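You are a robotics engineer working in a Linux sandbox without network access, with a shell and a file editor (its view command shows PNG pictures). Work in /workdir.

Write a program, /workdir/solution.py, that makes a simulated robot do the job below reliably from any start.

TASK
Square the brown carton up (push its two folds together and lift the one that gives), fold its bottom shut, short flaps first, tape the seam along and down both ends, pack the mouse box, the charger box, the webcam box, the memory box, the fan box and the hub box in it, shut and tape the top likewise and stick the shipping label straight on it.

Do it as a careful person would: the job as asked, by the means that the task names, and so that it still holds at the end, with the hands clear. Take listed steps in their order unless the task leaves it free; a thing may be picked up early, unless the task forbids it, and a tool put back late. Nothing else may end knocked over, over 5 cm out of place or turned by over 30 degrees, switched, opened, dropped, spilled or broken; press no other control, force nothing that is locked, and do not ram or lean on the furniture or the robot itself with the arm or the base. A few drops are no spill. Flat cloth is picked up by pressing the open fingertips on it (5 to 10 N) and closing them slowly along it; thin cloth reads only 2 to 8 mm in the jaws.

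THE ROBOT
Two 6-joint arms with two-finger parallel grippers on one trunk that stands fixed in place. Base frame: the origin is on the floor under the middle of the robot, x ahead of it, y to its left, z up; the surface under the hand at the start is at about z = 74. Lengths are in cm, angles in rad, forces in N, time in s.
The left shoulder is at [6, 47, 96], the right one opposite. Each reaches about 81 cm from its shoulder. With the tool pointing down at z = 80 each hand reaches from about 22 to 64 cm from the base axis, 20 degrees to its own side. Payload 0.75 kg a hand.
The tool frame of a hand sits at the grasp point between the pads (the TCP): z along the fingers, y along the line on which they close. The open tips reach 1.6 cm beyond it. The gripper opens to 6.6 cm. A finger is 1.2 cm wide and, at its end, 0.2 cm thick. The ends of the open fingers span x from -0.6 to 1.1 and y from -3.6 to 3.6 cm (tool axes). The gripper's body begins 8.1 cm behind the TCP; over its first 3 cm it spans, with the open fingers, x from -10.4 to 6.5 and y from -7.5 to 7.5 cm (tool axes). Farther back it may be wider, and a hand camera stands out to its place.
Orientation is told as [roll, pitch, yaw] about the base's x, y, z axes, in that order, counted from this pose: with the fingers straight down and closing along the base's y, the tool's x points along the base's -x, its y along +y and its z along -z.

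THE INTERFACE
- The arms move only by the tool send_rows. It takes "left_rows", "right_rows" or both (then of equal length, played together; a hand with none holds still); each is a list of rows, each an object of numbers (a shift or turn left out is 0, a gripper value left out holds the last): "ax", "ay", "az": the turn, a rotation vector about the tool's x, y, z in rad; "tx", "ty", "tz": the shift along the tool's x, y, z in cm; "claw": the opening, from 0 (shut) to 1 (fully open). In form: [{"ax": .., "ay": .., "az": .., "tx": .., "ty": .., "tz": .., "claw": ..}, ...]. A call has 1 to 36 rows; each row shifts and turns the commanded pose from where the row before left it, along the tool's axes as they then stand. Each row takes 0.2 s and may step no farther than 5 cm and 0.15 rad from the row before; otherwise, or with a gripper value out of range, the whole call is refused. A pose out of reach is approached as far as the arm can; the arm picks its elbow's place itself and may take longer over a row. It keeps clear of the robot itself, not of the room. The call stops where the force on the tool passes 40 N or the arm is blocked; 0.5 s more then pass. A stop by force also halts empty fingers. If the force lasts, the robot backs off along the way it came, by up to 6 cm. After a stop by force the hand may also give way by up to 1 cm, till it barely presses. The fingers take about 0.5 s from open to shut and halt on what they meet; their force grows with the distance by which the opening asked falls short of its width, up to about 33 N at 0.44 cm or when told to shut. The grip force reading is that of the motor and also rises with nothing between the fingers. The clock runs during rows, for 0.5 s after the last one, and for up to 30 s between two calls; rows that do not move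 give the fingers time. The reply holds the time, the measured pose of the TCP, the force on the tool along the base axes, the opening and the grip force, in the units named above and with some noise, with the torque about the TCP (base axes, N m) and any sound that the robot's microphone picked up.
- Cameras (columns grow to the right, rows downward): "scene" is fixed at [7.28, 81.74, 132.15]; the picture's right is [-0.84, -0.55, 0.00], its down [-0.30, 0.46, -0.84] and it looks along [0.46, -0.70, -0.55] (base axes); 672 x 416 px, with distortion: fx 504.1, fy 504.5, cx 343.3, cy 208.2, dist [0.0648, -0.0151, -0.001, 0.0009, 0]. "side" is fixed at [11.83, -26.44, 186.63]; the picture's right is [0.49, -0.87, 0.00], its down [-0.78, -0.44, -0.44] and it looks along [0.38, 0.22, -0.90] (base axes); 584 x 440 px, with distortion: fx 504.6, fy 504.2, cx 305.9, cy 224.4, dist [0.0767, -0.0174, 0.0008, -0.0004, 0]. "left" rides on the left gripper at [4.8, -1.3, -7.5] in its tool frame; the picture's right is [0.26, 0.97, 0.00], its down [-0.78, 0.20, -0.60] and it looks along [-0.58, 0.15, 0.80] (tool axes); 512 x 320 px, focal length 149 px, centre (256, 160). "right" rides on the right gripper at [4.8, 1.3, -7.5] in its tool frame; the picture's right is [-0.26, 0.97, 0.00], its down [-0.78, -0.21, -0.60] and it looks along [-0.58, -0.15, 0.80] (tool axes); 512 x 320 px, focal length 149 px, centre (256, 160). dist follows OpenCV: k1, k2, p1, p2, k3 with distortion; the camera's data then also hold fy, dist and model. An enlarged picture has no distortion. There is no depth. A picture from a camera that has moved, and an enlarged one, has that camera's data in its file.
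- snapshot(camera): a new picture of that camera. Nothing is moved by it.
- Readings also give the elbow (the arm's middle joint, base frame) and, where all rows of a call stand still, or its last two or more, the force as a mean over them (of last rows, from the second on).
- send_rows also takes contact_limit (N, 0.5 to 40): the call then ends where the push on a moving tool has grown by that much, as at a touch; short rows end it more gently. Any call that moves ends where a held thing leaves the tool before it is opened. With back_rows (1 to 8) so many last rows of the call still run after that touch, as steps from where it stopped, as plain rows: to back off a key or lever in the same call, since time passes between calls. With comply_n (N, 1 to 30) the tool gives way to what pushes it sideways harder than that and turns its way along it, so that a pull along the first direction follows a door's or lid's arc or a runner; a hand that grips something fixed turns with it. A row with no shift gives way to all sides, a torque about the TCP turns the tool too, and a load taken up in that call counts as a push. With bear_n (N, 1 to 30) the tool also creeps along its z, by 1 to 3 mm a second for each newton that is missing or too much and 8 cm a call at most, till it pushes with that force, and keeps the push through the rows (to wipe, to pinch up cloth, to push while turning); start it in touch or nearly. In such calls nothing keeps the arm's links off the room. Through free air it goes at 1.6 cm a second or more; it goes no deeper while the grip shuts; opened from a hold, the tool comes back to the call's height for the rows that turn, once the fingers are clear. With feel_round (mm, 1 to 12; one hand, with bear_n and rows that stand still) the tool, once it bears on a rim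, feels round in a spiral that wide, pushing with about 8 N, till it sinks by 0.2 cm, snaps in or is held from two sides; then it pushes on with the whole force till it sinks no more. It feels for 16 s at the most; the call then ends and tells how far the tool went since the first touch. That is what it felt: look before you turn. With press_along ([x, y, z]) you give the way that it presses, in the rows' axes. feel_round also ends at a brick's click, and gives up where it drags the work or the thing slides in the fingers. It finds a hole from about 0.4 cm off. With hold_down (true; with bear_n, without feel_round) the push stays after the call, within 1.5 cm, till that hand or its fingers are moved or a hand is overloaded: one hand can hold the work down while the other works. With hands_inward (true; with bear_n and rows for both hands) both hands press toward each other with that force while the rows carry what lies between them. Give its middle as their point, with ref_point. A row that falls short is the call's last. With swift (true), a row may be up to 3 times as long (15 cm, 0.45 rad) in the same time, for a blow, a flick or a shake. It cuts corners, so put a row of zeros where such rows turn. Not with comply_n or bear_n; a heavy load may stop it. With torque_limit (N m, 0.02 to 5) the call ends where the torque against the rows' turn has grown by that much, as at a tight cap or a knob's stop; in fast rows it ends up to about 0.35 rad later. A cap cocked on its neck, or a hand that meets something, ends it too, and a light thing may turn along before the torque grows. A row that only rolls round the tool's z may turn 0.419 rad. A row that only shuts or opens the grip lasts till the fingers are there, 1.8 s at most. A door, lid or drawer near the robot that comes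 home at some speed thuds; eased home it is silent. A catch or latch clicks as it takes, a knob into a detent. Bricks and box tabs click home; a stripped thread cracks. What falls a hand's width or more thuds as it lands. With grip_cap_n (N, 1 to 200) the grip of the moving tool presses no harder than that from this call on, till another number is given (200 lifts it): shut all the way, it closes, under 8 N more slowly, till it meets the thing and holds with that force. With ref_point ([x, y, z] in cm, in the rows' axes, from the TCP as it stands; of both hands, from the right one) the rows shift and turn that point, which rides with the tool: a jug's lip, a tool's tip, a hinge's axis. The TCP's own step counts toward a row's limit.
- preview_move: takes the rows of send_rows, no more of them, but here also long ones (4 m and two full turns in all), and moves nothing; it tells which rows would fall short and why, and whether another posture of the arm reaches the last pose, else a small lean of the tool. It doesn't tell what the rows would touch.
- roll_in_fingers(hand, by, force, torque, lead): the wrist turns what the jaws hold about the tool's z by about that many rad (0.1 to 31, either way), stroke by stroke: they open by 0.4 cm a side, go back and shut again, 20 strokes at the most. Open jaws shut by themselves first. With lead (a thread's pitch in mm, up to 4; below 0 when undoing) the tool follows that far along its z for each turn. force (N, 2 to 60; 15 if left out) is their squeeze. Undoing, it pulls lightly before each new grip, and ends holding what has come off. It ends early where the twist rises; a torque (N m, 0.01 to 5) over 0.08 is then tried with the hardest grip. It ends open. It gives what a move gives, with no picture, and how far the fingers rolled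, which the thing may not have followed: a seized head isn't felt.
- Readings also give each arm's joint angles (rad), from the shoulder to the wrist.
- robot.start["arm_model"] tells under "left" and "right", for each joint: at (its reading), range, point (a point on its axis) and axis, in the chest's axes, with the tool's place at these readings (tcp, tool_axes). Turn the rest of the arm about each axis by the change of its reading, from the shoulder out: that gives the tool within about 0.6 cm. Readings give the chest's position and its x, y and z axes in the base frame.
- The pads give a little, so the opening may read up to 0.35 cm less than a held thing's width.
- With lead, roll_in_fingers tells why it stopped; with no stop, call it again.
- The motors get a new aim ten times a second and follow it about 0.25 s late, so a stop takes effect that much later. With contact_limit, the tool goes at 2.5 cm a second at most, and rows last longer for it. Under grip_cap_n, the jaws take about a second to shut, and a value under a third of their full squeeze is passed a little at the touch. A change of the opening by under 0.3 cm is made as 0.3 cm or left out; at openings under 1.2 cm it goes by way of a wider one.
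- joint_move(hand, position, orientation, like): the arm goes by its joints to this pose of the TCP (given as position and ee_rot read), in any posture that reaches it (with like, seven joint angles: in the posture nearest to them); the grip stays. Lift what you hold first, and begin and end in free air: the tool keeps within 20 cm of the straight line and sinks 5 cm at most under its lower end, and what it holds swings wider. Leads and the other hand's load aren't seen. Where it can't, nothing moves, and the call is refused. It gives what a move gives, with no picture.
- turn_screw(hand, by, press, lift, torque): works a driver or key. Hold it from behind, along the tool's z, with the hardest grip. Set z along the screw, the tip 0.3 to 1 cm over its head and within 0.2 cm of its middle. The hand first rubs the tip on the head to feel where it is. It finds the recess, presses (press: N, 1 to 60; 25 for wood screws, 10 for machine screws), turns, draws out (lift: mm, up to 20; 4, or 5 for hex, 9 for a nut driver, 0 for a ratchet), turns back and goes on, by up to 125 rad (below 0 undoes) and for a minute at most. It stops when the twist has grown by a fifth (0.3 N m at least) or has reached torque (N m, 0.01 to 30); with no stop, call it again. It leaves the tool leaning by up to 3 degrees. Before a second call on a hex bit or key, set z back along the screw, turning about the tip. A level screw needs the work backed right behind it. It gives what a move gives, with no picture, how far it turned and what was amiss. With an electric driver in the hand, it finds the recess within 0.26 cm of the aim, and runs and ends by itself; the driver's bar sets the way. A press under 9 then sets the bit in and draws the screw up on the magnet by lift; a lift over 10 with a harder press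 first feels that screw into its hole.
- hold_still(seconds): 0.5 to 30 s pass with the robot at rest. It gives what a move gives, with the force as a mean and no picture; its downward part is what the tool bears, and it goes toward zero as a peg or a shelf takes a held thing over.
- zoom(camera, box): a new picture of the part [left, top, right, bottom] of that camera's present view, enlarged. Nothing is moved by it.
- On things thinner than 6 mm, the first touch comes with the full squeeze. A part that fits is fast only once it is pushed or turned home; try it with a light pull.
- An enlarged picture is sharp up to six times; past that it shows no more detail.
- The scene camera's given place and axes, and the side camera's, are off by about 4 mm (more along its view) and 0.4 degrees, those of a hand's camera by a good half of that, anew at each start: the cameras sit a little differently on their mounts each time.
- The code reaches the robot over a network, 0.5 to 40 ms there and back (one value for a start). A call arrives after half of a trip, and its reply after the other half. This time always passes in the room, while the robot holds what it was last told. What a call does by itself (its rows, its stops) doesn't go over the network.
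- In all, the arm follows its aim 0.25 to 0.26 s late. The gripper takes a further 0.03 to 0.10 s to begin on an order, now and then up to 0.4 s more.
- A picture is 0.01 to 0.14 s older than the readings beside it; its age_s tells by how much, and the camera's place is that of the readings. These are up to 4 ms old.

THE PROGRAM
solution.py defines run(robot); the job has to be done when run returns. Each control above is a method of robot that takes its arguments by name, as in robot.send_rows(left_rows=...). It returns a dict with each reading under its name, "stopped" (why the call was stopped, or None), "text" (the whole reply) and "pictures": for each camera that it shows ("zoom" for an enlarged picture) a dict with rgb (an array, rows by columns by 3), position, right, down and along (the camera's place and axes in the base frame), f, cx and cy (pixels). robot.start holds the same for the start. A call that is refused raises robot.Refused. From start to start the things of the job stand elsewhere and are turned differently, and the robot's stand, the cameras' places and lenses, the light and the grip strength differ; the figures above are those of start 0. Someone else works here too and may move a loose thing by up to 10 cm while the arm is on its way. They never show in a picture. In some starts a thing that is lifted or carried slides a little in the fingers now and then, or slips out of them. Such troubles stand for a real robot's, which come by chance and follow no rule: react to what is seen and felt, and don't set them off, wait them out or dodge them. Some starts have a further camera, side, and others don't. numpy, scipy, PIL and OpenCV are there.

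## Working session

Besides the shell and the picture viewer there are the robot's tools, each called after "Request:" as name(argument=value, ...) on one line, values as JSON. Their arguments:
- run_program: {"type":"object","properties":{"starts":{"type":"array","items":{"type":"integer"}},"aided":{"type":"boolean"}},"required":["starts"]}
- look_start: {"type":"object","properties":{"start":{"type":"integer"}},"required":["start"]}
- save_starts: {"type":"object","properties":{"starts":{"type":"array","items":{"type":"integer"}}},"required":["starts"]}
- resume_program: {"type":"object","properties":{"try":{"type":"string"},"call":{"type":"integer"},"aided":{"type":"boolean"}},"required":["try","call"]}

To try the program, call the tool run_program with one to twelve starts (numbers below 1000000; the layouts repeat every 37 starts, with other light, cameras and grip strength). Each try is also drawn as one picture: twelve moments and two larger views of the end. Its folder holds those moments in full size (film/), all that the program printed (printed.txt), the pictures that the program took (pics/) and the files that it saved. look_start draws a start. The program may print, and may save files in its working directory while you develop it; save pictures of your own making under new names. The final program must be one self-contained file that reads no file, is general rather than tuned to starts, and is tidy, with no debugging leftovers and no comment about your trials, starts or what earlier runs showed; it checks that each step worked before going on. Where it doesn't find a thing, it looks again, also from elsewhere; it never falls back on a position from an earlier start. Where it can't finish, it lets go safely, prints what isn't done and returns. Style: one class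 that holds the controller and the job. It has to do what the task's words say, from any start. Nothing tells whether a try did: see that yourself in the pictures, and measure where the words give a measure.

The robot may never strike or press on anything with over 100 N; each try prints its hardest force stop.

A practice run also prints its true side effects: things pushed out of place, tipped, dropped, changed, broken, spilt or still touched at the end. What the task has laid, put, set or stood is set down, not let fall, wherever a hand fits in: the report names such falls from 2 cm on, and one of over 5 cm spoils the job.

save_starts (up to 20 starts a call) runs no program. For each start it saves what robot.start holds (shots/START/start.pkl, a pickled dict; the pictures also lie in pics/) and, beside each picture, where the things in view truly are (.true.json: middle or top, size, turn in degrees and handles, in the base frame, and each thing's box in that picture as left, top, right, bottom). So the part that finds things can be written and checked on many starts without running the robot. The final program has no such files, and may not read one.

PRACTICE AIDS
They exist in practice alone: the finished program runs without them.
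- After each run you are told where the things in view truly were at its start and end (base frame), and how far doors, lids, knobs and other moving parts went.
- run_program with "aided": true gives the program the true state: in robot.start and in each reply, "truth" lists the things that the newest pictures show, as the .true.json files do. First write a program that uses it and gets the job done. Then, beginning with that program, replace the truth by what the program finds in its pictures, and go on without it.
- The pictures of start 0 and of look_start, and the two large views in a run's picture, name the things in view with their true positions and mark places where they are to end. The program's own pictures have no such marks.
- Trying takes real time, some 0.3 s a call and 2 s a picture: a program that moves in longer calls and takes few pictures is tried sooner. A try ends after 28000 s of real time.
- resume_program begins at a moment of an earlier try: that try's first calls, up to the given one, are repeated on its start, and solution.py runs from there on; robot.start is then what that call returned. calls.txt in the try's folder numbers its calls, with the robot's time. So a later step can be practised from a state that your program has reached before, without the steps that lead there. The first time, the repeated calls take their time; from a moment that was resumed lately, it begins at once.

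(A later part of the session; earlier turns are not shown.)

```bash
cd /workdir; cat kin.py dev.py
```

```text
import numpy as np
from scipy.spatial.transform import Rotation as Rot
def rv(R): return Rot.from_matrix(R).as_rotvec()
def ex(v): return Rot.from_rotvec(np.array(v,float)).as_matrix()
def Rx(a): c,s=np.cos(a),np.sin(a); return np.array([[1,0,0],[0,c,-s],[0,s,c]])
def Ry(a): c,s=np.cos(a),np.sin(a); return np.array([[c,0,s],[0,1,0],[-s,0,c]])
def Rz(a): c,s=np.cos(a),np.sin(a); return np.array([[c,-s,0],[s,c,0],[0,0,1]])
def unit(v): v=np.array(v,float); return v/np.linalg.norm(v)
R0=np.diag([-1.,1.,-1.])
def wrap(a): return (a+np.pi)%(2*np.pi)-np.pi
class Kin:
    """q = yaw, shoulder, elbow, forearm roll, wrist pitch, wrist roll; mirror-free signs (as the right arm)."""
    def __init__(s,side,model=None):
        s.sg=np.array([-1,1,1,-1,1,-1.]) if side=='left' else np.ones(6)
        s.S=np.array([6,47. if side=='left' else -47.,96]); s.a=np.hypot(30,5.955); s.off=np.arctan2(5.955,30); s.b=30.; s.c=19.97
        s.lo=np.array([-3.054,-1.815,.5,-3.054,-1.8326,-3.054]); s.hi=np.array([3.054,1.2217,3.1067,3.054,2.199,3.054])
    def read(s,q7): return np.delete(np.array(q7,float),2)*s.sg
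    def frames(s,q):
        A=Rz(q[0]); E=s.S+A@Ry(q[1]+s.off)@[0,0,s.a]
        F=A@Ry(q[1]+q[2]-np.pi/2); W=E+F[:,0]*s.b
        G=F@Rx(q[3]); T=G@Ry(q[4])@Rx(q[5])
        P=W+T[:,0]*s.c
        R=T@np.array([[0,0,1],[0,1,0],[-1,0,0.]])
        ax=np.array([[0,0,1.],A[:,1],A[:,1],F[:,0],G[:,1],T[:,0]]); pt=np.array([s.S,s.S,E,W,W,W])
        return P,R,ax,pt
    def fk(s,q): return s.frames(q)[:2]
    def jac(s,q):
        P,R,ax,pt=s.frames(q); return np.vstack([np.cross(ax,P-pt).T,ax.T])
    def ik(s,p,R,ref=None):
        w=p-R[:,2]*s.c-s.S; r=np.hypot(w[0],w[1]); d=np.linalg.norm(w)
        if d>s.a+s.b-.15 or d<5: return None
        q=np.zeros(6); q[0]=np.arctan2(w[1],w[0])
        t=np.arctan2(r,w[2]); al=np.arccos((s.a**2+d*d-s.b**2)/(2*s.a*d)); be=np.arccos((s.b**2+d*d-s.a**2)/(2*s.b*d))
        q[1]=t-al-s.off; q[2]=t+be-q[1]
        T=(Rz(q[0])@Ry(q[1]+q[2]-np.pi/2)).T@R@np.array([[0,0,1],[0,1,0],[-1,0,0.]]).T
        b=np.arccos(np.clip(T[0,0],-1,1)); a=np.arctan2(T[1,0],-T[2,0]); c=np.arctan2(T[0,1],T[0,2])
        o=[np.r_[q[:3],a,b,c],np.r_[q[:3],wrap(a+np.pi),-b,wrap(c+np.pi)]]
        if ref is None: return o[0]
        for k in o: k[[3,5]]=ref[[3,5]]+wrap(k[[3,5]]-ref[[3,5]])
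        return min(o,key=lambda k:np.abs(k-ref).sum())
    def ok(s,q,m=.03): return q is not None and (q>s.lo+m).all() and (q<s.hi-m).all()
class CKin(Kin):
    """calibrated: x = joint offsets, base shift, base turn, camera shift, camera turn"""
    def __init__(s,side,x): Kin.__init__(s,side); s.x=np.array(x); s.B=ex(s.x[9:12]); s.nom=Kin(side)
    def frames(s,q):
        P,R,ax,pt=s.nom.frames(q+s.x[:6]); f=lambda X:s.S+(X-s.S)@s.B.T+s.x[6:9]
        return f(P),s.B@R,ax@s.B.T,f(pt)
    def ik(s,p,R,ref=None):
        q=s.nom.ik(s.S+s.B.T@(p-s.S-s.x[6:9]),s.B.T@R,None if ref is None else ref+s.x[:6])
        return None if q is None else q-s.x[:6]
import numpy as np, cv2, time, pickle
from kin import *
np.set_printoptions(precision=2,suppress=True,linewidth=170)
LOG=open('log.txt','w',buffering=1)
def log(*a): print(*a,file=LOG)
H=('left','right'); L,Rt=H
UP=np.array([0,0,1.])
def V(*a): return np.array(a,float)
def meas(r,h): return np.array(r[h+'_position'],float), Rot.from_euler('xyz',r[h+'_ee_rot']).as_matrix()@R0
def tool(z,y):
    z=unit(z); y=unit(np.array(y,float)-np.dot(y,z)*z); return np.column_stack([np.cross(y,z),y,z])
def toolx(z,x):
    z=unit(z); x=unit(np.array(x,float)-np.dot(x,z)*z); return np.column_stack([x,np.cross(z,x),z])
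PLAY=np.radians([.12,.8,.6,.1,.25,.1])
VERB=[]
FLEX=V(0,1,1,3,3,0)/20000
NOM={h:Kin(h) for h in H}
class Dev:
    def calib(s,st): X=pickle.load(open(f'/workdir/st/X{st}.pkl','rb')); s.k={h:CKin(h,X[h]) for h in H}
    def __init__(s,robot):
        s.robot=robot; s.r=robot.start; s.k={h:Kin(h) for h in H}; s.n=0
        s.qd={};s.lead={};s.bias={};s.cmd={};s.way={h:np.zeros(6) for h in H};s.load_n={h:0 for h in H}
        for h in H: s.sync(h,True)
        s.claw={h:s.r[h+'_width']/6.6 for h in H}
    def qm(s,h): return s.k[h].read(s.r[h+'_joint angles'])
    def at(s,h): return s.k[h].fk(s.qm(h))
    def aim(s,h): return s.k[h].fk(s.qd[h])
    def sync(s,h,first=False):
        s.qd[h]=s.qm(h); s.bias[h]=np.zeros(6)
        if first: s.lead[h]=np.zeros(6)
        s.cmd[h]=NOM[h].fk(s.qd[h])
    def save(s,name): pickle.dump({k:v for k,v in s.__dict__.items() if k not in('robot','r')},open(f'/workdir/st/{name}.pkl','wb')); log('SAVED',name,'call',s.n)
    def load(s,name): s.__dict__.update(pickle.load(open(f'/workdir/st/{name}.pkl','rb')))
    def ff(s,h,q):
        P,R,ax,pt=NOM[h].frames(q); E,W=pt[2],pt[3]; G=W+8*R[:,2]; lev=lambda c,j:np.cross(c-pt[j],-UP)@ax[j]/30
        g=lev(G,1)+lev(W,1)+.7*lev(E,1); w=s.load_n[h]*30*np.array([lev(P,j) for j in range(6)])*FLEX
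        return np.radians([0,.2+.31*g,.35,2.2*lev(G,3),.9*lev(G,4),0])+w,np.radians([.22,.48+.15*g,.48,.27,.3,.22])
    def row(s,h,q):
        sag,fr=s.ff(h,q); s.way[h]=np.clip(s.way[h]+4*(q-s.qd[h])/fr,-1,1); s.bias[h]*=np.exp(-np.abs(q-s.qd[h]).max()*1.5); s.qd[h]=q
        p,R=s.cmd[h]; p1,R1=NOM[h].fk(q-sag+s.way[h]*fr+s.bias[h])
        t=R.T@(p1-p); a=rv(R.T@R1)
        f=min(1,4.95/max(np.linalg.norm(t),1e-9),.148/max(np.linalg.norm(a),1e-9)); t=t*f; a=a*f
        s.cmd[h]=(p+R@t,R@ex(a))
        return dict(zip(('tx','ty','tz','ax','ay','az'),map(float,np.r_[t,a])))
    def play(s,Q,claw=None,**kw):
        n=len(next(iter(Q.values())))
        for i in range(0,n,36):
            rows={h:[s.row(h,q) for q in Q[h][i:i+36]] for h in Q}
            for h,c in (claw or {}).items():
                if isinstance(c,tuple):
                    for w,k in zip(rows[h],np.linspace(*c,len(rows[h])+1)[1:]): w['claw']=float(k)
                    c=c[1]
                else: rows[h][0]['claw']=c
                s.claw[h]=c
            claw=None
            s.r=s.robot.send_rows(**{h+'_rows':w for h,w in rows.items()},**kw); s.n+=1
            if s.r['stopped'] or 'out of reach' in s.r['text']:
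                log('STOP',s.n,s.r['stopped'] or 'REACH')
                for h in Q: s.sync(h)
                return False
        return True
    def move(s,goals,speed=15,claw=None,fix=0,**kw):
        goals={h:(g if isinstance(g,list) else [g]) for h,g in goals.items()}
        Q={h:[] for h in goals}; last={h:s.aim(h) for h in goals}; ref={h:s.qd[h] for h in goals}
        for i in range(len(next(iter(goals.values())))):
            D={h:(goals[h][i][0]-last[h][0],rv(goals[h][i][1]@last[h][1].T)) for h in goals}
            n=max(1,int(np.ceil(max(max(np.linalg.norm(d)/(.2*speed),np.linalg.norm(a)/min(.12,.012*speed)) for d,a in D.values()))))
            for h,(d,a) in D.items():
                for j in range(1,n+1):
                    p,R=last[h][0]+d*j/n,ex(a*j/n)@last[h][1]
                    q=s.k[h].ik(p,R,ref[h])
                    if not s.k[h].ok(q): raise RuntimeError(f'unreachable {h} {p} {R[:,2]} {q}')
                    ref[h]=q; Q[h].append(q)
                last[h]=goals[h][i]
        ok=s.play(Q,claw,**kw)
        if ok and fix: s.fix(list(goals),fix)
        return ok
    def jmove(s,goals,claw=None,fix=0):
        G={}
        for h,g in goals.items():
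            G[h]=g if isinstance(g,np.ndarray) else s.k[h].ik(*g)
            if not s.k[h].ok(G[h]): raise RuntimeError(f'unreachable {h} {g} {G[h]}')
        n=2
        while True:
            Q={h:[s.qd[h]+(G[h]-s.qd[h])*i/n for i in range(n+1)] for h in G}
            P=[[s.k[h].fk(q) for q in Q[h]] for h in G]
            if all(np.linalg.norm(a[0]-b[0])<4.2 and np.linalg.norm(rv(a[1].T@b[1]))<.125 for p in P for a,b in zip(p,p[1:])): break
            n+=2
        ok=s.play({h:Q[h][1:] for h in Q},claw)
        if ok and fix: s.fix(list(goals),fix)
    def fix(s,hands,tol=.2):
        for it in range(3):
            todo=[h for h in hands if np.linalg.norm(s.at(h)[0]-s.aim(h)[0])>tol or np.linalg.norm(rv(s.at(h)[1].T@s.aim(h)[1]))>.015]
            if not todo: break
            for h in todo:
                e=s.qd[h]-s.qm(h); s.bias[h]+=e*(abs(e)>.0012); s.way[h]=np.where(abs(e)>.0012,np.sign(e),s.way[h])
                if VERB: log('fix',h,np.degrees(e),s.at(h)[0]-s.aim(h)[0])
            s.play({h:[s.qd[h]]*2 for h in todo})
    def grip(s,claw,rows=3,**kw): return s.play({h:[s.qd[h]]*rows for h in claw},claw,**kw)
    def show(s,tag=''):
        log(tag,'n',s.n,'t',s.r.get('t'),' | '.join(f"{h[0]} {s.at(h)[0]} e{s.at(h)[0]-s.aim(h)[0]} F{V(*s.r[h+'_force']).round()} w{s.r[h+'_width']}" for h in H))
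    def snap(s,cam):
        r=s.robot.snapshot(camera=cam); s.n+=1; s.truth={t['name']:t for t in r.get('truth',[])}; return r['pictures'][cam]
    def zoom(s,cam,centre,radius,name=None):
        p=s.cams[cam]; q=np.array([p['right'],p['down'],p['along']])@(centre-p['position']); u=q[:2]/q[2]*p['f']+[p['cx'],p['cy']]; r=radius*p['f']/q[2]
        Hh,W=p['shape']; b=[max(0,u[0]-r*1.3),max(0,u[1]-r),min(W,u[0]+r*1.3),min(Hh,u[1]+r)]
        r=s.robot.zoom(camera=cam,box=[int(x) for x in b]); s.n+=1; z=r['pictures']['zoom']; s.truth={t['name']:t for t in r.get('truth',[])}
        if name: cv2.imwrite(name+'.png',z['rgb'][...,::-1])
        return z
    def init_cams(s): s.cams={c:{**{k:v for k,v in p.items() if k!='rgb'},'shape':p['rgb'].shape[:2]} for c,p in s.r['pictures'].items() if c in('scene','side')}
    def angles(s,tag=''):
        T={t['name']:t for t in s.r.get('truth',[])}
        c=T.get('brown carton',{})
        log(tag,c.get('centre'),c.get('yaw'),c.get('tilt'),{''.join(w[0] if w!='back' else 'k' for w in n.split()[2:]):t['now'] for n,t in T.items() if 'now' in t})
    def brief(s,tag=''):
        T={t['name']:t for t in s.r.get('truth',[])}
        c=T.get('brown carton',{})
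        log(tag,'n',s.n,' | '.join(f"{h[0]} e{(s.at(h)[0]-s.aim(h)[0]).round(1)} F{V(*s.r[h+'_force']).round().astype(int)}" for h in H),c.get('centre'),c.get('yaw'),c.get('tilt'),' '.join(''.join(w[0] if w!='back' else 'k' for w in n.split()[2:])+'=%.0f'%t['now'] for n,t in sorted(T.items()) if 'now' in t))
ROLLER=V(14.15,-5.05,0)
def gunR(m,al):
    X=-(np.cos(al)*UP+np.sin(al)*m); Z=np.cross(UP,m); return np.column_stack([X,np.cross(Z,X),Z])
def gun_true(t,y):
    """centre and axes of the gun from its truth and its rough y axis"""
    c=V(*t['centre']); h=V(*t['handles'][0])-c; y=unit(y-np.dot(y,h)*h/(h@h)); h=unit(h); a=np.arctan2(1.7,9.4)
    X=-h*np.cos(a)-y*np.sin(a); Y=y*np.cos(a)-h*np.sin(a); return c,np.column_stack([X,Y,np.cross(X,Y)])
def lookpose(h,cam,target,up=UP):
    """tool pose that puts the hand camera at cam, looking at target"""
    s=-1 if h=='left' else 1
    A=np.column_stack([unit([-.26*s,.97,0]),unit([-.78,-.21*s,-.6]),unit([-.58,-.15*s,.8])]); U,_,Vt=np.linalg.svd(A); A=U@Vt
    z=unit(target-cam); x=unit(np.cross(z,up)); R=np.column_stack([x,np.cross(z,x),z])@A.T
    return cam-R@V(4.8,1.3*s,-7.5),R
def hzoom(d,h,centre,radius,name=None):
    p,R=d.at(h); s=-1 if h=='left' else 1
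    A=np.column_stack([unit([-.26*s,.97,0]),unit([-.78,-.21*s,-.6]),unit([-.58,-.15*s,.8])])
    q=A.T@(R.T@(centre-p)-V(4.8,1.3*s,-7.5)); u=q[:2]/q[2]*149+[256,160]; r=radius*149/q[2]
    r=d.robot.zoom(camera=h,box=[int(x) for x in (max(0,u[0]-r*1.6),max(0,u[1]-r),min(512,u[0]+r*1.6),min(320,u[1]+r))]); d.n+=1
    z=r['pictures']['zoom']; d.truth={t['name']:t for t in r.get('truth',[])}
    if name: cv2.imwrite(name+'.png',z['rgb'][...,::-1])
    return z
DRY=[]
def carton_true(truth):
    """front wall centre, long axis, tube axis (signs as the truth gives them)"""
    T={t['name'][13:]:t for t in truth if 'carton' in t['name']}
    w=[V(*t['axis']) for n,t in T.items() if n.endswith('wall')]; u=[V(*t['axis']) for n,t in sorted(T.items()) if n.endswith('flap') and n[0] in 'fb']
    return V(*T['']['centre']) if '' in T else V(0,0,0),u[0] if u else V(0,0,0),w[0] if w else V(0,0,0)
```

```bash
cd /workdir; cat job.py grasp.py
```

```text
from grasp import *
S={L:-1,Rt:1}; OTHER={L:Rt,Rt:L}
class Job(Dev):
    def frame(s,x,y,yaw,z=None):
        s.c=V(x,y,z or s.c[2]); s.u=V(np.cos(np.radians(yaw)),np.sin(np.radians(yaw)),0); s.v=np.cross(UP,s.u)
    def P(s,u,v,w=0): return s.c+s.u*u+s.v*v+UP*w
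    def pic(s,tag,cam='side',r=20): s.zoom(cam,s.c,r,tag); s.brief(tag)
    def resync(s,h):
        p,R=s.cmd[h]; s.r=s.robot.joint_move(hand=h,position=p.tolist(),orientation=Rot.from_matrix(R@R0).as_euler('xyz').tolist()); s.n+=1; log('resync',s.r['stopped'],np.degrees(s.qd[h]-s.qm(h)))
    def short(s,h,a,r=5,out=0,up=0,side=6.25):
        o=S[h]*s.u; a=np.radians(a); z=unit(-UP-o*(.45 if a<2.2 else .2)+s.v*.35); R=toolx(z,-s.v)
        tip=s.c+o*(10.9+out)+r*(UP*np.cos(a)-o*np.sin(a))+.45*(o*np.cos(a)+UP*np.sin(a))+up*UP+side*s.v
        return tip-1.5*z,R
    def pinch(s,h,back=0,up=0):
        o=S[h]*s.u; z=-UP*np.cos(.6)-o*np.sin(.6); return s.c+7.85*s.v+o*4+(6.7+up)*UP-back*z,toolx(z,-s.u)
    def fold_short(s,h,amax=152):
        s.jmove({h:s.short(h,0,out=3,up=8)},claw={h:0})
        s.move({h:s.short(h,0,6.8,out=1.5)},fix=.2)
        s.move({h:[s.short(h,a,r) for a,r in((0,6.8),(25,6.8))]},3); s.brief('25')
        s.move({h:[s.short(h,a,r,side=5.5) for a,r in((50,6.3),(70,5.5),(90,5),(115,5),(135,5),(amax,5))]},8); s.grip({h:0},20); s.pic('in'+h)
        s.move({h:[s.short(h,a,r,side=5.5) for a,r in((120,5),(90,5),(40,5),(15,12))]},10); s.pic('out'+h)
    def long(s,h,a,r=6,out=0,up=0,on=0):
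        o=-S[h]*s.v; a=np.radians(a); z=unit(-o+.3*s.u-.55*UP); R=toolx(z,-UP)
        n=o*np.cos(a)+UP*np.sin(a)
        tip=s.c+.4*UP+o*(7.85+out-on)+r*(UP*np.cos(a)-o*np.sin(a))+.2*n+up*UP+s.u*s.mid
        return tip-1.6*z+n*abs(n@R[:,0])*.55+n*abs(n@R[:,1])*.2,R
    def gun_pose(s,p,G):
        """tool pose for the roller at p and the gun's axes G"""
        R=G@s.Rgt; return p+G@(s.Pg-ROLLER),R
    def take_gun(s,c,yaw):
        G=Rz(np.radians(yaw)); s.Pg=V(-4.8,-1.7,0); s.Rgt=R0; r=c+G@ROLLER; s.gun0=(r,G)
        s.jmove({Rt:s.gun_pose(r+12*UP,G)},claw={Rt:.7}); s.move({Rt:s.gun_pose(r,G)},fix=.2); s.grip({Rt:0},5)
        tip=V(.65,0,-2.9); s.load_n[Rt]=4.4
        W=[(r+G@(tip-Rz(b)@Ry(a)@tip-V(a*4,0,0)),G@Rz(b)@Ry(a)) for a,b in ((.25,0),(.5,-.25),(.75,-.65),(1,-1.),(1.3,-1.25))]; W.append((W[-1][0]+5*UP,W[-1][1])); s.gunway=W
        s.move({Rt:[s.gun_pose(*w) for w in W]},8)
    def roll(s,u,w,al): return s.gun_pose(s.P(u,0,w),Rz(getattr(s,'skew',0)*max(0,al-35)/35)@gunR(-s.u,np.radians(al)))
    def gun_state(s,tag,cam='scene',r=16):
        p,R=s.at(Rt); G=R@s.Rgt.T; ro=p-G@(s.Pg-ROLLER); s.zoom(cam,ro+3*UP,r,tag); t=s.truth.get('red tape gun'); A=np.array([s.u,s.v,UP])
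        if t and not DRY: cg,Gw=gun_true(t,G[:,1]); log('   gun read',A@(ro-s.c),'true',A@(cg+Gw@ROLLER-s.c),'rot',np.degrees(rv(G.T@Gw)).round(),'Tq',V(*s.r['right_torque']),'w',s.r['right_width'])
        s.brief(tag)
    def locate(s,z=None):
        s.zoom('side',s.c,20)
        if not DRY:
            T=s.truth; t=T['brown carton inside']; s.frame(t['centre'][0] if 'centre' in t else t['top'][0],t['centre'][1] if 'centre' in t else t['top'][1],t['yaw'],z); log('frame',s.c,t['yaw'])
    def post(s,h,tip,lean=1.):
        """shut fingers leaning out to their own side, flat face down"""
        z=-UP*np.cos(lean)+S[h]*s.v*np.sin(lean); return tip-1.6*z,toolx(z,-s.u)
    def close_long(s):
        s.mid=-2
        def lf(h,a,r,out=0,up=0): a=np.radians(a); return s.post(h,s.P(s.mid,-S[h]*(7.85+out-r*np.sin(a)+.3*np.cos(a)),.4+r*np.cos(a)+.35*np.sin(a)+up))
        s.jmove({h:lf(h,0,5,4,8) for h in H},claw={L:0})
        s.move({h:lf(h,0,5,1.5) for h in H},fix=.2)
        A=(0,15,30,45,60,75,90)
        s.move({L:[lf(L,a,5+a/90,up=-a/120) for a in A],Rt:[lf(Rt,a,5-a/200,up=-a/50) for a in A]},6); s.brief('l1')
        s.move({L:[lf(L,90,7.5,up=-.3),lf(L,90,9.2,up=-.3)]},3); s.brief('l2')
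        s.move({L:lf(L,90,9.2,up=-2.3),Rt:lf(Rt,90,4.5,up=1)},3)
        s.move({Rt:lf(Rt,90,4.5,up=8,out=12)}); s.pic('l4')
    def regauge(s):
        if DRY: return
        p,R=s.at(Rt); s.zoom('scene',p-8*UP,20); cg,Gw=gun_true(s.truth['red tape gun'],(R@s.Rgt.T)[:,1]); s.Rgt=Gw.T@R; s.Pg=Gw.T@(p-cg); log('gauge',s.Pg,np.degrees(rv(s.Rgt@R0)))
    def put_gun(s):
        s.move({Rt:[s.gun_pose(*w) for w in s.gunway[::-1]]+[s.gun_pose(*s.gun0)]},8); s.load_n[Rt]=0
        s.grip({Rt:.7},4); s.move({Rt:s.gun_pose(s.gun0[0]+12*UP,s.gun0[1])})
    def clamp(s,h,c,th,out=0,yaw=0):
        """open fingertips square on a long wall at c, the hand rolled by th"""
        v=Rz(yaw)@s.v; o=-S[h]*v; return c+o*(8.3+out+1.6),ex(v*(th+.15))@toolx(-o,-UP)
    def carry(s,c0,c1,th0,th1,top,tag='a'):
        both=lambda *W:{h:[s.clamp(h,*w) for w in W] for h in H}
        s.move(both((c0,th0,3),(c0,th0,1)),fix=.2,claw={h:.8 for h in H})
        s.move(both((c0,th0,-.6)),3); s.brief('on')
        a,b=V(*c0[:2],top),V(*c1[:2],top)
        s.move(both((a,th0,-.6),(b,th1,-.6)),8); s.pic(tag,'scene')
        s.move(both((c1,th1,-.6)),5); s.brief('down')
        s.move(both((c1,th1,3)),4); s.pic(tag+'2','scene')
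    def turn_over(s,x,y):
        q=np.pi/2; c=s.P(2,0); c[2]=87.8
        s.jmove({h:s.clamp(h,c+10*UP,q,5) for h in H},claw={h:.8 for h in H})
        c1=V(x+2,(y+s.c[1])/2,87.2); s.carry(c,c1,q,0,95)
        c=c1+3.9*s.u; s.move({h:[s.clamp(h,c,0,3),s.clamp(h,c,q,3)] for h in H})
        s.c=V(x,y,83.9); c1=s.P(-2,0,-1.4); s.carry(c,c1,q,0,92,'b')
        s.move({h:s.clamp(h,c1+16*UP,0,8) for h in H})
    def spread(s,h,a,r=6,up=0):
        a=np.radians(a); return s.post(h,s.P(0,-S[h]*(7.85+r*np.sin(a)-.35*np.cos(a)),.4+r*np.cos(a)+.35*np.sin(a)+up),.3+.12*a)
    def open_long(s,top=135):
        s.jmove({h:s.spread(h,-15,6,7) for h in H},claw={h:0 for h in H})
        s.move({h:s.spread(h,-15) for h in H},fix=.2)
        s.move({h:[s.spread(h,a) for a in range(0,top+1,15)] for h in H},6); s.grip({L:0},20); s.pic('c','scene')
        s.move({h:[s.spread(h,a) for a in (110,85,60)]+[s.spread(h,45,6,8)] for h in H},8); s.pic('d','scene')
    def tuck(s,h,a,r=6.2,up=0):
        """shut fingers on the outer face of a short top flap: far one for the left hand"""
        o=-S[h]*s.u; a=np.radians(a); z=-UP*np.cos(.45)+S[h]*s.v*np.sin(.45); R=toolx(z,S[h]*s.v)
        tip=s.c+o*10.9+r*(UP*np.cos(a)-o*np.sin(a))+.5*(o*np.cos(a)+UP*np.sin(a))+up*UP+S[h]*s.v*.5
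        return tip-1.6*z,R
    def top_short(s,amax,n=20):
        s.jmove({h:s.tuck(h,-15,6,7) for h in H},claw={h:0 for h in H})
        s.move({h:s.tuck(h,-15) for h in H},fix=.2)
        s.move({h:[s.tuck(h,a) for a in np.linspace(0,amax,8)] for h in H},6); s.grip({L:0},n); s.pic('e','scene')
        s.move({h:[s.tuck(h,a) for a in (85,60)]+[s.tuck(h,45,6,8)] for h in H},8); s.pic('f','scene')
    def edge(s,h,a,out=0,up=0):
        """the finger's face against the free edge of a spread long flap"""
        lean=np.interp(a,(-80,-30,10,50),(.62,.4,.4,.9)); a=np.radians(a); b=lean-.26
        return s.post(h,s.P(-2,-S[h]*(7.85+out-8.1*np.sin(a)+.3-2.3*np.sin(b)),.4+8.1*np.cos(a)-2.3*np.cos(b)+up),lean)
    def top_long(s):
        def lf(h,a,r,out=0,up=0): a=np.radians(a); return s.post(h,s.P(-2,-S[h]*(7.85+out-r*np.sin(a)+.3*np.cos(a)),.4+r*np.cos(a)+.35*np.sin(a)+up))
        s.move({h:(s.aim(h)[0]-S[h]*12*s.v,s.aim(h)[1]) for h in H})
        s.jmove({h:s.edge(h,-80,3,10) for h in H})
        s.move({h:[s.edge(h,-80,2.5)] for h in H},10)
        s.move({h:[s.edge(h,a) for a in (-80,-65,-50,-30)] for h in H},5); s.pic('g','scene')
        s.move({h:[s.edge(h,a) for a in (-15,0)] for h in H},5); s.pic('h','scene')
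        for A in ((10,20),(30,45),(60,75,90)):
            ok=s.move({h:[lf(h,a,5.5,up=-a/100) for a in A] for h in H},4); s.pic('i%d'%A[0],'scene')
            if not ok: break
    def see(s):
        if DRY:
            if not hasattr(s,'B'): s.B={t['name'][:-4]:box_true(t) for t in s.robot.start['truth'] if t['name'][:-4] in SIZE}
            return
        s.snap('scene'); s.B={**getattr(s,'B',{}),**{n[:-4]:box_true(t) for n,t in s.truth.items() if n[:-4] in SIZE}}
    def pick(s,n,tilts,lift,shift=None,h=L):
        s.see(); b=s.B[n]; _,p,R,gap,j,info=grasps(s.k[h],b,[o for m,o in s.B.items() if m!=n],tilts,lift,shift)[0]
        s.jmove({h:(p+7*UP,R)},claw={h:gap/6.6}); s.move({h:(p,R)},10,fix=.2); s.grip({h:0},5); log(n,np.round(info,2),s.r[h+'_width'])
        p1,R1=s.at(h); return b,p,R
    def shift(s,n,x,y):
        b,p,R=s.pick(n,TILTS,.5); A=Rz(np.arctan2(y-47,x-6)-np.arctan2(p[1]-47,p[0]-6)); q=V(x,y,b.c[2])+A@(p-b.c)
        s.move({L:[(p+5.5*UP,R),(q+5.5*UP,A@R),(q,A@R)]},12); s.grip({L:1}); s.move({L:(q+8*UP,A@R)}); s.B[n]=Box((x,y,b.c[2]),b.yaw+np.arctan2(A[1,0],A[0,0]),b.size)
    def pack(s,n,u,v,w):
        e=abs(u)-2.6; b,p,R=s.pick(n,[(0,0,0)],1.1,-e); R1=toolx(-UP,np.sign(u)*s.u)
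        q=s.P(np.sign(u)*2.6,v); q[2]=74.8+w+p[2]-74
        s.move({L:(V(*p[:2],93),R)}); s.jmove({L:(V(*q[:2],93),R1)}); s.move({L:(q+5*UP,R1)},12,fix=.15); s.move({L:(q,R1)},5); s.brief('set')
        s.grip({L:min(1,(b.size[1]+.7)/6.6)}); s.move({L:(V(*q[:2],93),R1)},12); s.see(); log(n,np.array([s.u,s.v,UP])@(s.B[n].c-s.c)+[0,0,9.1-b.size[2]/2],np.degrees(s.B[n].yaw))
        del s.B[n]
    def lay(s,n,edge,x,roll,e,lift,side=0):
        """set item n down with the middle of a bottom edge (rolled) or of its bottom at edge=(u,v,floor)"""
        b,p,R=s.pick(n,[(0,0,0)],lift,e); t=p[2]-74; R1=toolx(-UP,x); q=s.P(*edge[:2]); q[2]=74.8+edge[2]
        if roll is not None:
            o,a=roll; A=ex(np.cross(o,UP)*np.radians(a)); R1=A@R1; q=q+A@o*b.size[1]/2
        q=q+R1@V(e,0,-t); hi=V(*(q+side*s.v)[:2],93); ent=hi+s.v*(19-(hi-s.c)@s.v)-s.u*((hi-s.c)@s.u)*.5
        s.move({L:(V(*p[:2],93),R)}); s.jmove({L:(ent,R1)}); s.move({L:(hi,R1)}); d=5.6 if side else 4
        s.move({L:(q+d*UP+side*s.v,R1)},10,fix=.15); s.move({L:[(q+d*UP,R1),(q,R1)]},4); s.brief('set')
        s.grip({L:min(1,(b.size[1]+.8)/6.6)}); s.move({L:[(q-4*R1[:,2],R1),(V(*(q-4*R1[:,2])[:2],93),R1),(ent,R1)]},12); s.see()
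        if not DRY: s.relocate(); log(n,np.array([s.u,s.v,UP])@(s.B[n].c-s.c)+[0,0,9.1-b.size[2]/2],np.degrees(s.B[n].yaw))
        del s.B[n]
    def relocate(s):
        s.locate(83.9); s.frame(*s.c[:2],np.degrees(np.arctan(s.u[1]/s.u[0])))
        if not DRY: s.B={**getattr(s,'B',{}),**{n[:-4]:box_true(t) for n,t in s.truth.items() if n[:-4] in SIZE}}
    def shove(s,x,y,yaw=0):
        def pose(c,a,out): v=Rz(a)@V(0,1,0); z=unit(-v-.36*UP); return V(*c[:2],78.6)+v*(8.6+out)-1.6*z,toolx(z,-UP)
        a=np.arctan2(s.u[1],s.u[0]); p,R=pose(s.c,a,12)
        s.jmove({L:(p+14*UP,R)},claw={L:1}); s.move({L:[(p,R),pose(s.c,a,1)]},10,fix=.2); s.move({L:[pose(s.c,a,0),pose(V(x,y),yaw,0)]},4)
        p,R=pose(V(x,y),yaw,12); s.move({L:[(p,R),(p+14*UP,R)]},10)
    def edge(s,h,a,out=0,up=0):
        lean=np.interp(a,(-90,-60,-30),(.8,.58,.4)); a=np.radians(a); b=lean-.26
        return s.post(h,s.P(-2,-S[h]*(7.85+out-8.1*np.sin(a)+.3-3*np.sin(b)),.4+8.1*np.cos(a)-3*np.cos(b)+up),lean)
    def shut_top(s):
        def lf(h,a,r,out=0,up=0): a=np.radians(a); return s.post(h,s.P(-2,-S[h]*(7.85+out-r*np.sin(a)+.3*np.cos(a)),.4+r*np.cos(a)+.35*np.sin(a)+up))
        s.jmove({h:s.edge(h,-90,4,12) for h in H},claw={h:0 for h in H})
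        s.move({h:[s.edge(h,-90,3)] for h in H},10,fix=.2)
        s.move({h:[s.edge(h,a) for a in (-90,-75,-60,-45,-30)] for h in H},5); s.pic('g','scene')
        s.move({h:[s.edge(h,a) for a in (-15,0)] for h in H},5); s.pic('h','scene')
        A=(5,15,30,45,60,75,90)
        s.move({L:[lf(L,a,5+a/90,up=-a/120) for a in A],Rt:[lf(Rt,a,5-a/200,up=-a/50) for a in A]},6); s.brief('l1')
        s.move({L:[lf(L,90,7.5,up=-.3),lf(L,90,9.2,up=-.3)]},3); s.brief('l2')
        s.move({L:lf(L,90,9.2,up=-2.3),Rt:lf(Rt,90,4.5,up=1)},3)
        s.move({Rt:lf(Rt,90,4.5,up=8,out=12)}); s.pic('l4')
    def tape(d,z):
        d.zoom('side',V(42,-42,76),20); t=d.truth.get('red tape gun',{'centre':[42.6,-42.5,76.9],'yaw':-3}); d.take_gun(V(*t['centre']),t['yaw']); d.relocate(); d.c[2]=z; d.skew=.06
        d.move({Rt:[d.gun_pose(V(50,-24,92),gunR(-d.u,.17)),d.roll(13.8,3,10)]},10); d.regauge(); d.move({Rt:d.roll(13.8,3,10)},fix=.2); d.gun_state('0',r=9); d.save('u5')
        d.move({Rt:d.roll(13.3,-5,10)},6)
        d.move({Rt:d.roll(7.8,-5,-3)},2); d.gun_state('a',r=9)
        d.move({Rt:d.roll(7.8,-.3,-3)},2); d.gun_state('b',r=9)
        d.move({Rt:[d.roll(12.5,-.3,8),d.roll(12.5,2.2,10),d.roll(8.5,2.2,10)]},4)
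        d.move({Rt:d.roll(8.5,-.7,10)},2.5); d.gun_state('c',r=9)
        d.move({Rt:d.roll(12.5,-.7,10)},2.5); d.gun_state('d',r=9)
        d.move({Rt:[d.roll(12.5,2.2,10),d.roll(8.5,2.2,10)]},4)
        d.move({Rt:[d.roll(8.5,-.7,10),d.roll(5,-.7,10)]},2.5); d.gun_state('e',r=9)
        d.move({L:[d.post(L,d.P(-2,-1.3,1.5)),d.post(L,d.P(-2,5.5,1.5)),d.post(L,d.P(-2,5.5,-2))]},7)
        d.move({Rt:d.roll(-10.5,-.7,10)},4); d.save('u6')
        d.move({Rt:[d.roll(-11,.5,10),d.roll(-12.5,1,10),d.roll(-14,1,15)]},2.5); d.move({Rt:[d.roll(-14,0,35),d.roll(-13,-.7,68)]},8)
        d.move({Rt:d.roll(-9.3,0,68)},2.5); d.gun_state('f',r=9)
        d.move({Rt:d.roll(-9.3,2.5,68)},2.5); d.gun_state('g2',r=9)
        d.move({Rt:d.roll(-9.3,-1.5,68)},2.5); d.gun_state('h2',r=9)
        d.move({Rt:d.roll(-14,-3,55)},2.5); d.regauge(); d.move({Rt:d.roll(-16,-4.5,35)},5)
        d.move({Rt:d.roll(-17,9,20)},6); log([l for l in d.r['text'].split('\n') if 'heard' in l]); d.gun_state('j',r=12)
        d.move({L:d.post(L,d.P(-2,16,8))})
        d.move({Rt:d.gun_pose(V(40,-30,98),gunR(-d.u,.17))},12); d.regauge(); d.put_gun(); d.pic('k',r=16); d.pic('l','scene',16)
from dev import *
import itertools
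SIZE={'mouse':(9.6,5.6,3.8),'webcam':(7,5,4.6),'fan':(5.6,5.4,2.4),'charger':(9,4.8,3.4),'hub':(7.4,3.6,2.4),'memory':(8,4.2,2)}
def lattice(lo,hi,step=1.6):
    return np.array(list(itertools.product(*[np.linspace(a,b,int(np.ceil((b-a)/step))+1) for a,b in zip(lo,hi)])))
BODY=np.vstack([lattice((-3.5,-7.5,-11),(2.5,7.5,-7.5),3.1),lattice((-11,-2.2,-14.5),(-5.5,2.2,-9.7),3),lattice((4,-2.5,-8.7),(6.3,2.5,-6.6),2.5),lattice((-3,-3,-22),(3,3,-13),6)])
def hand_points(gap):
    F=[(sx*(.6+.29*b),sy*(gap/2+k*(.25+.27*b)),1.6-b) for b in (0,1.2,2.5,4,5.5,7.1) for sx in (-1,0,1) for sy in (-1,1) for k in (0,1)]
    return np.vstack([F,BODY])
class Box:
    def __init__(s,c,yaw,size): s.c=V(*c); s.yaw=yaw; s.size=V(*size); s.R=Rz(yaw)
    def dist(s,P):
        d=np.abs((P-s.c)@s.R)-s.size/2; return np.linalg.norm(np.maximum(d,0),axis=-1)+np.minimum(d.max(-1),0)
def grasps(k,b,others,tilts,lift,shift=None):
    """grasps of box b, best first: (cost, tcp, axes, opening, joints)"""
    out=[]
    for q in range(4):
        l,w=b.size[q%2],b.size[1-q%2]
        if w>5.8: continue
        A=Rz(b.yaw+q*np.pi/2)
        for t,r,m in tilts:
            need=w/np.cos(m)+1.3*abs(np.tan(m))+1.6*abs(np.tan(r))
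            if need>6.15 and (m or r): continue
            R=A@Rz(m)@Rx(r)@Ry(t)@R0; gap=min(6.6,need+1.8)
            low=abs(R[2,0])*.6+abs(R[2,1])*gap/2
            for e in ([shift] if shift is not None else {0,-np.sign(t)*(l/2-1.6)}):
                tip=b.c-A[:,0]*e; tip[2]=b.c[2]-b.size[2]/2+max(lift,low+.35,b.size[2]-2.2); p=tip-1.6*R[:,2]
                if tip[2]+abs(R[2,1])*w/2>b.c[2]+b.size[2]/2-.6: continue
                j=k.ik(p,R)
                if not (k.ok(j,.08) and k.ok(k.ik(p+7*UP,R),.08)) or j[4]<.25: continue
                P=p+hand_points(gap)@R.T
                if P[len(P)-len(BODY):,2].min()<75: continue
                clear=min([o.dist(P).min() for o in others]+[1.])
                out.append((abs(t)+3*abs(r)+2*abs(m)+.02*abs(e)+.03*abs(j[5])+2*(1-clear)+5*(clear<0),p,R,gap,j,(t,r,m,e,clear)))
    return sorted(out,key=lambda g:g[0])
TILTS=list(itertools.product(np.radians([0,-12,12,-24,24,-35,35,-45,45,-52,52]),np.radians([0,-8,8,-15,15]),np.radians([0,-12,12,-24,24])))
def box_true(t):
    a,b,h=t['size']; return Box(t['centre'],np.radians(t['yaw']+(90 if b>a else 0)),(max(a,b),min(a,b),h))
if __name__=='__main__':
    from tr import truth
    for i in range(37):
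        T=truth(str(i)); B={n:box_true(T[n+' box']) for n in SIZE if n+' box' in T}; s=f'{i} '
        for n,b in B.items():
            G=[(g[0]+.3*(h==Rt),h,g[5]) for h in H for g in grasps(Kin(h),b,[o for m,o in B.items() if m!=n],TILTS,.5)[:1]]
            if not G: s+=f' {n} NONE{b.c}'; continue
            c,h,(t,r,m,e,cl)=min(G)
            if c>.7 or cl<.5 or h==Rt: s+=f' {n} {h[0]} t{np.degrees(t):.0f} r{np.degrees(r):.0f} m{np.degrees(m):.0f} e{e:.1f} cl{cl:.1f};'
        print(s)
```

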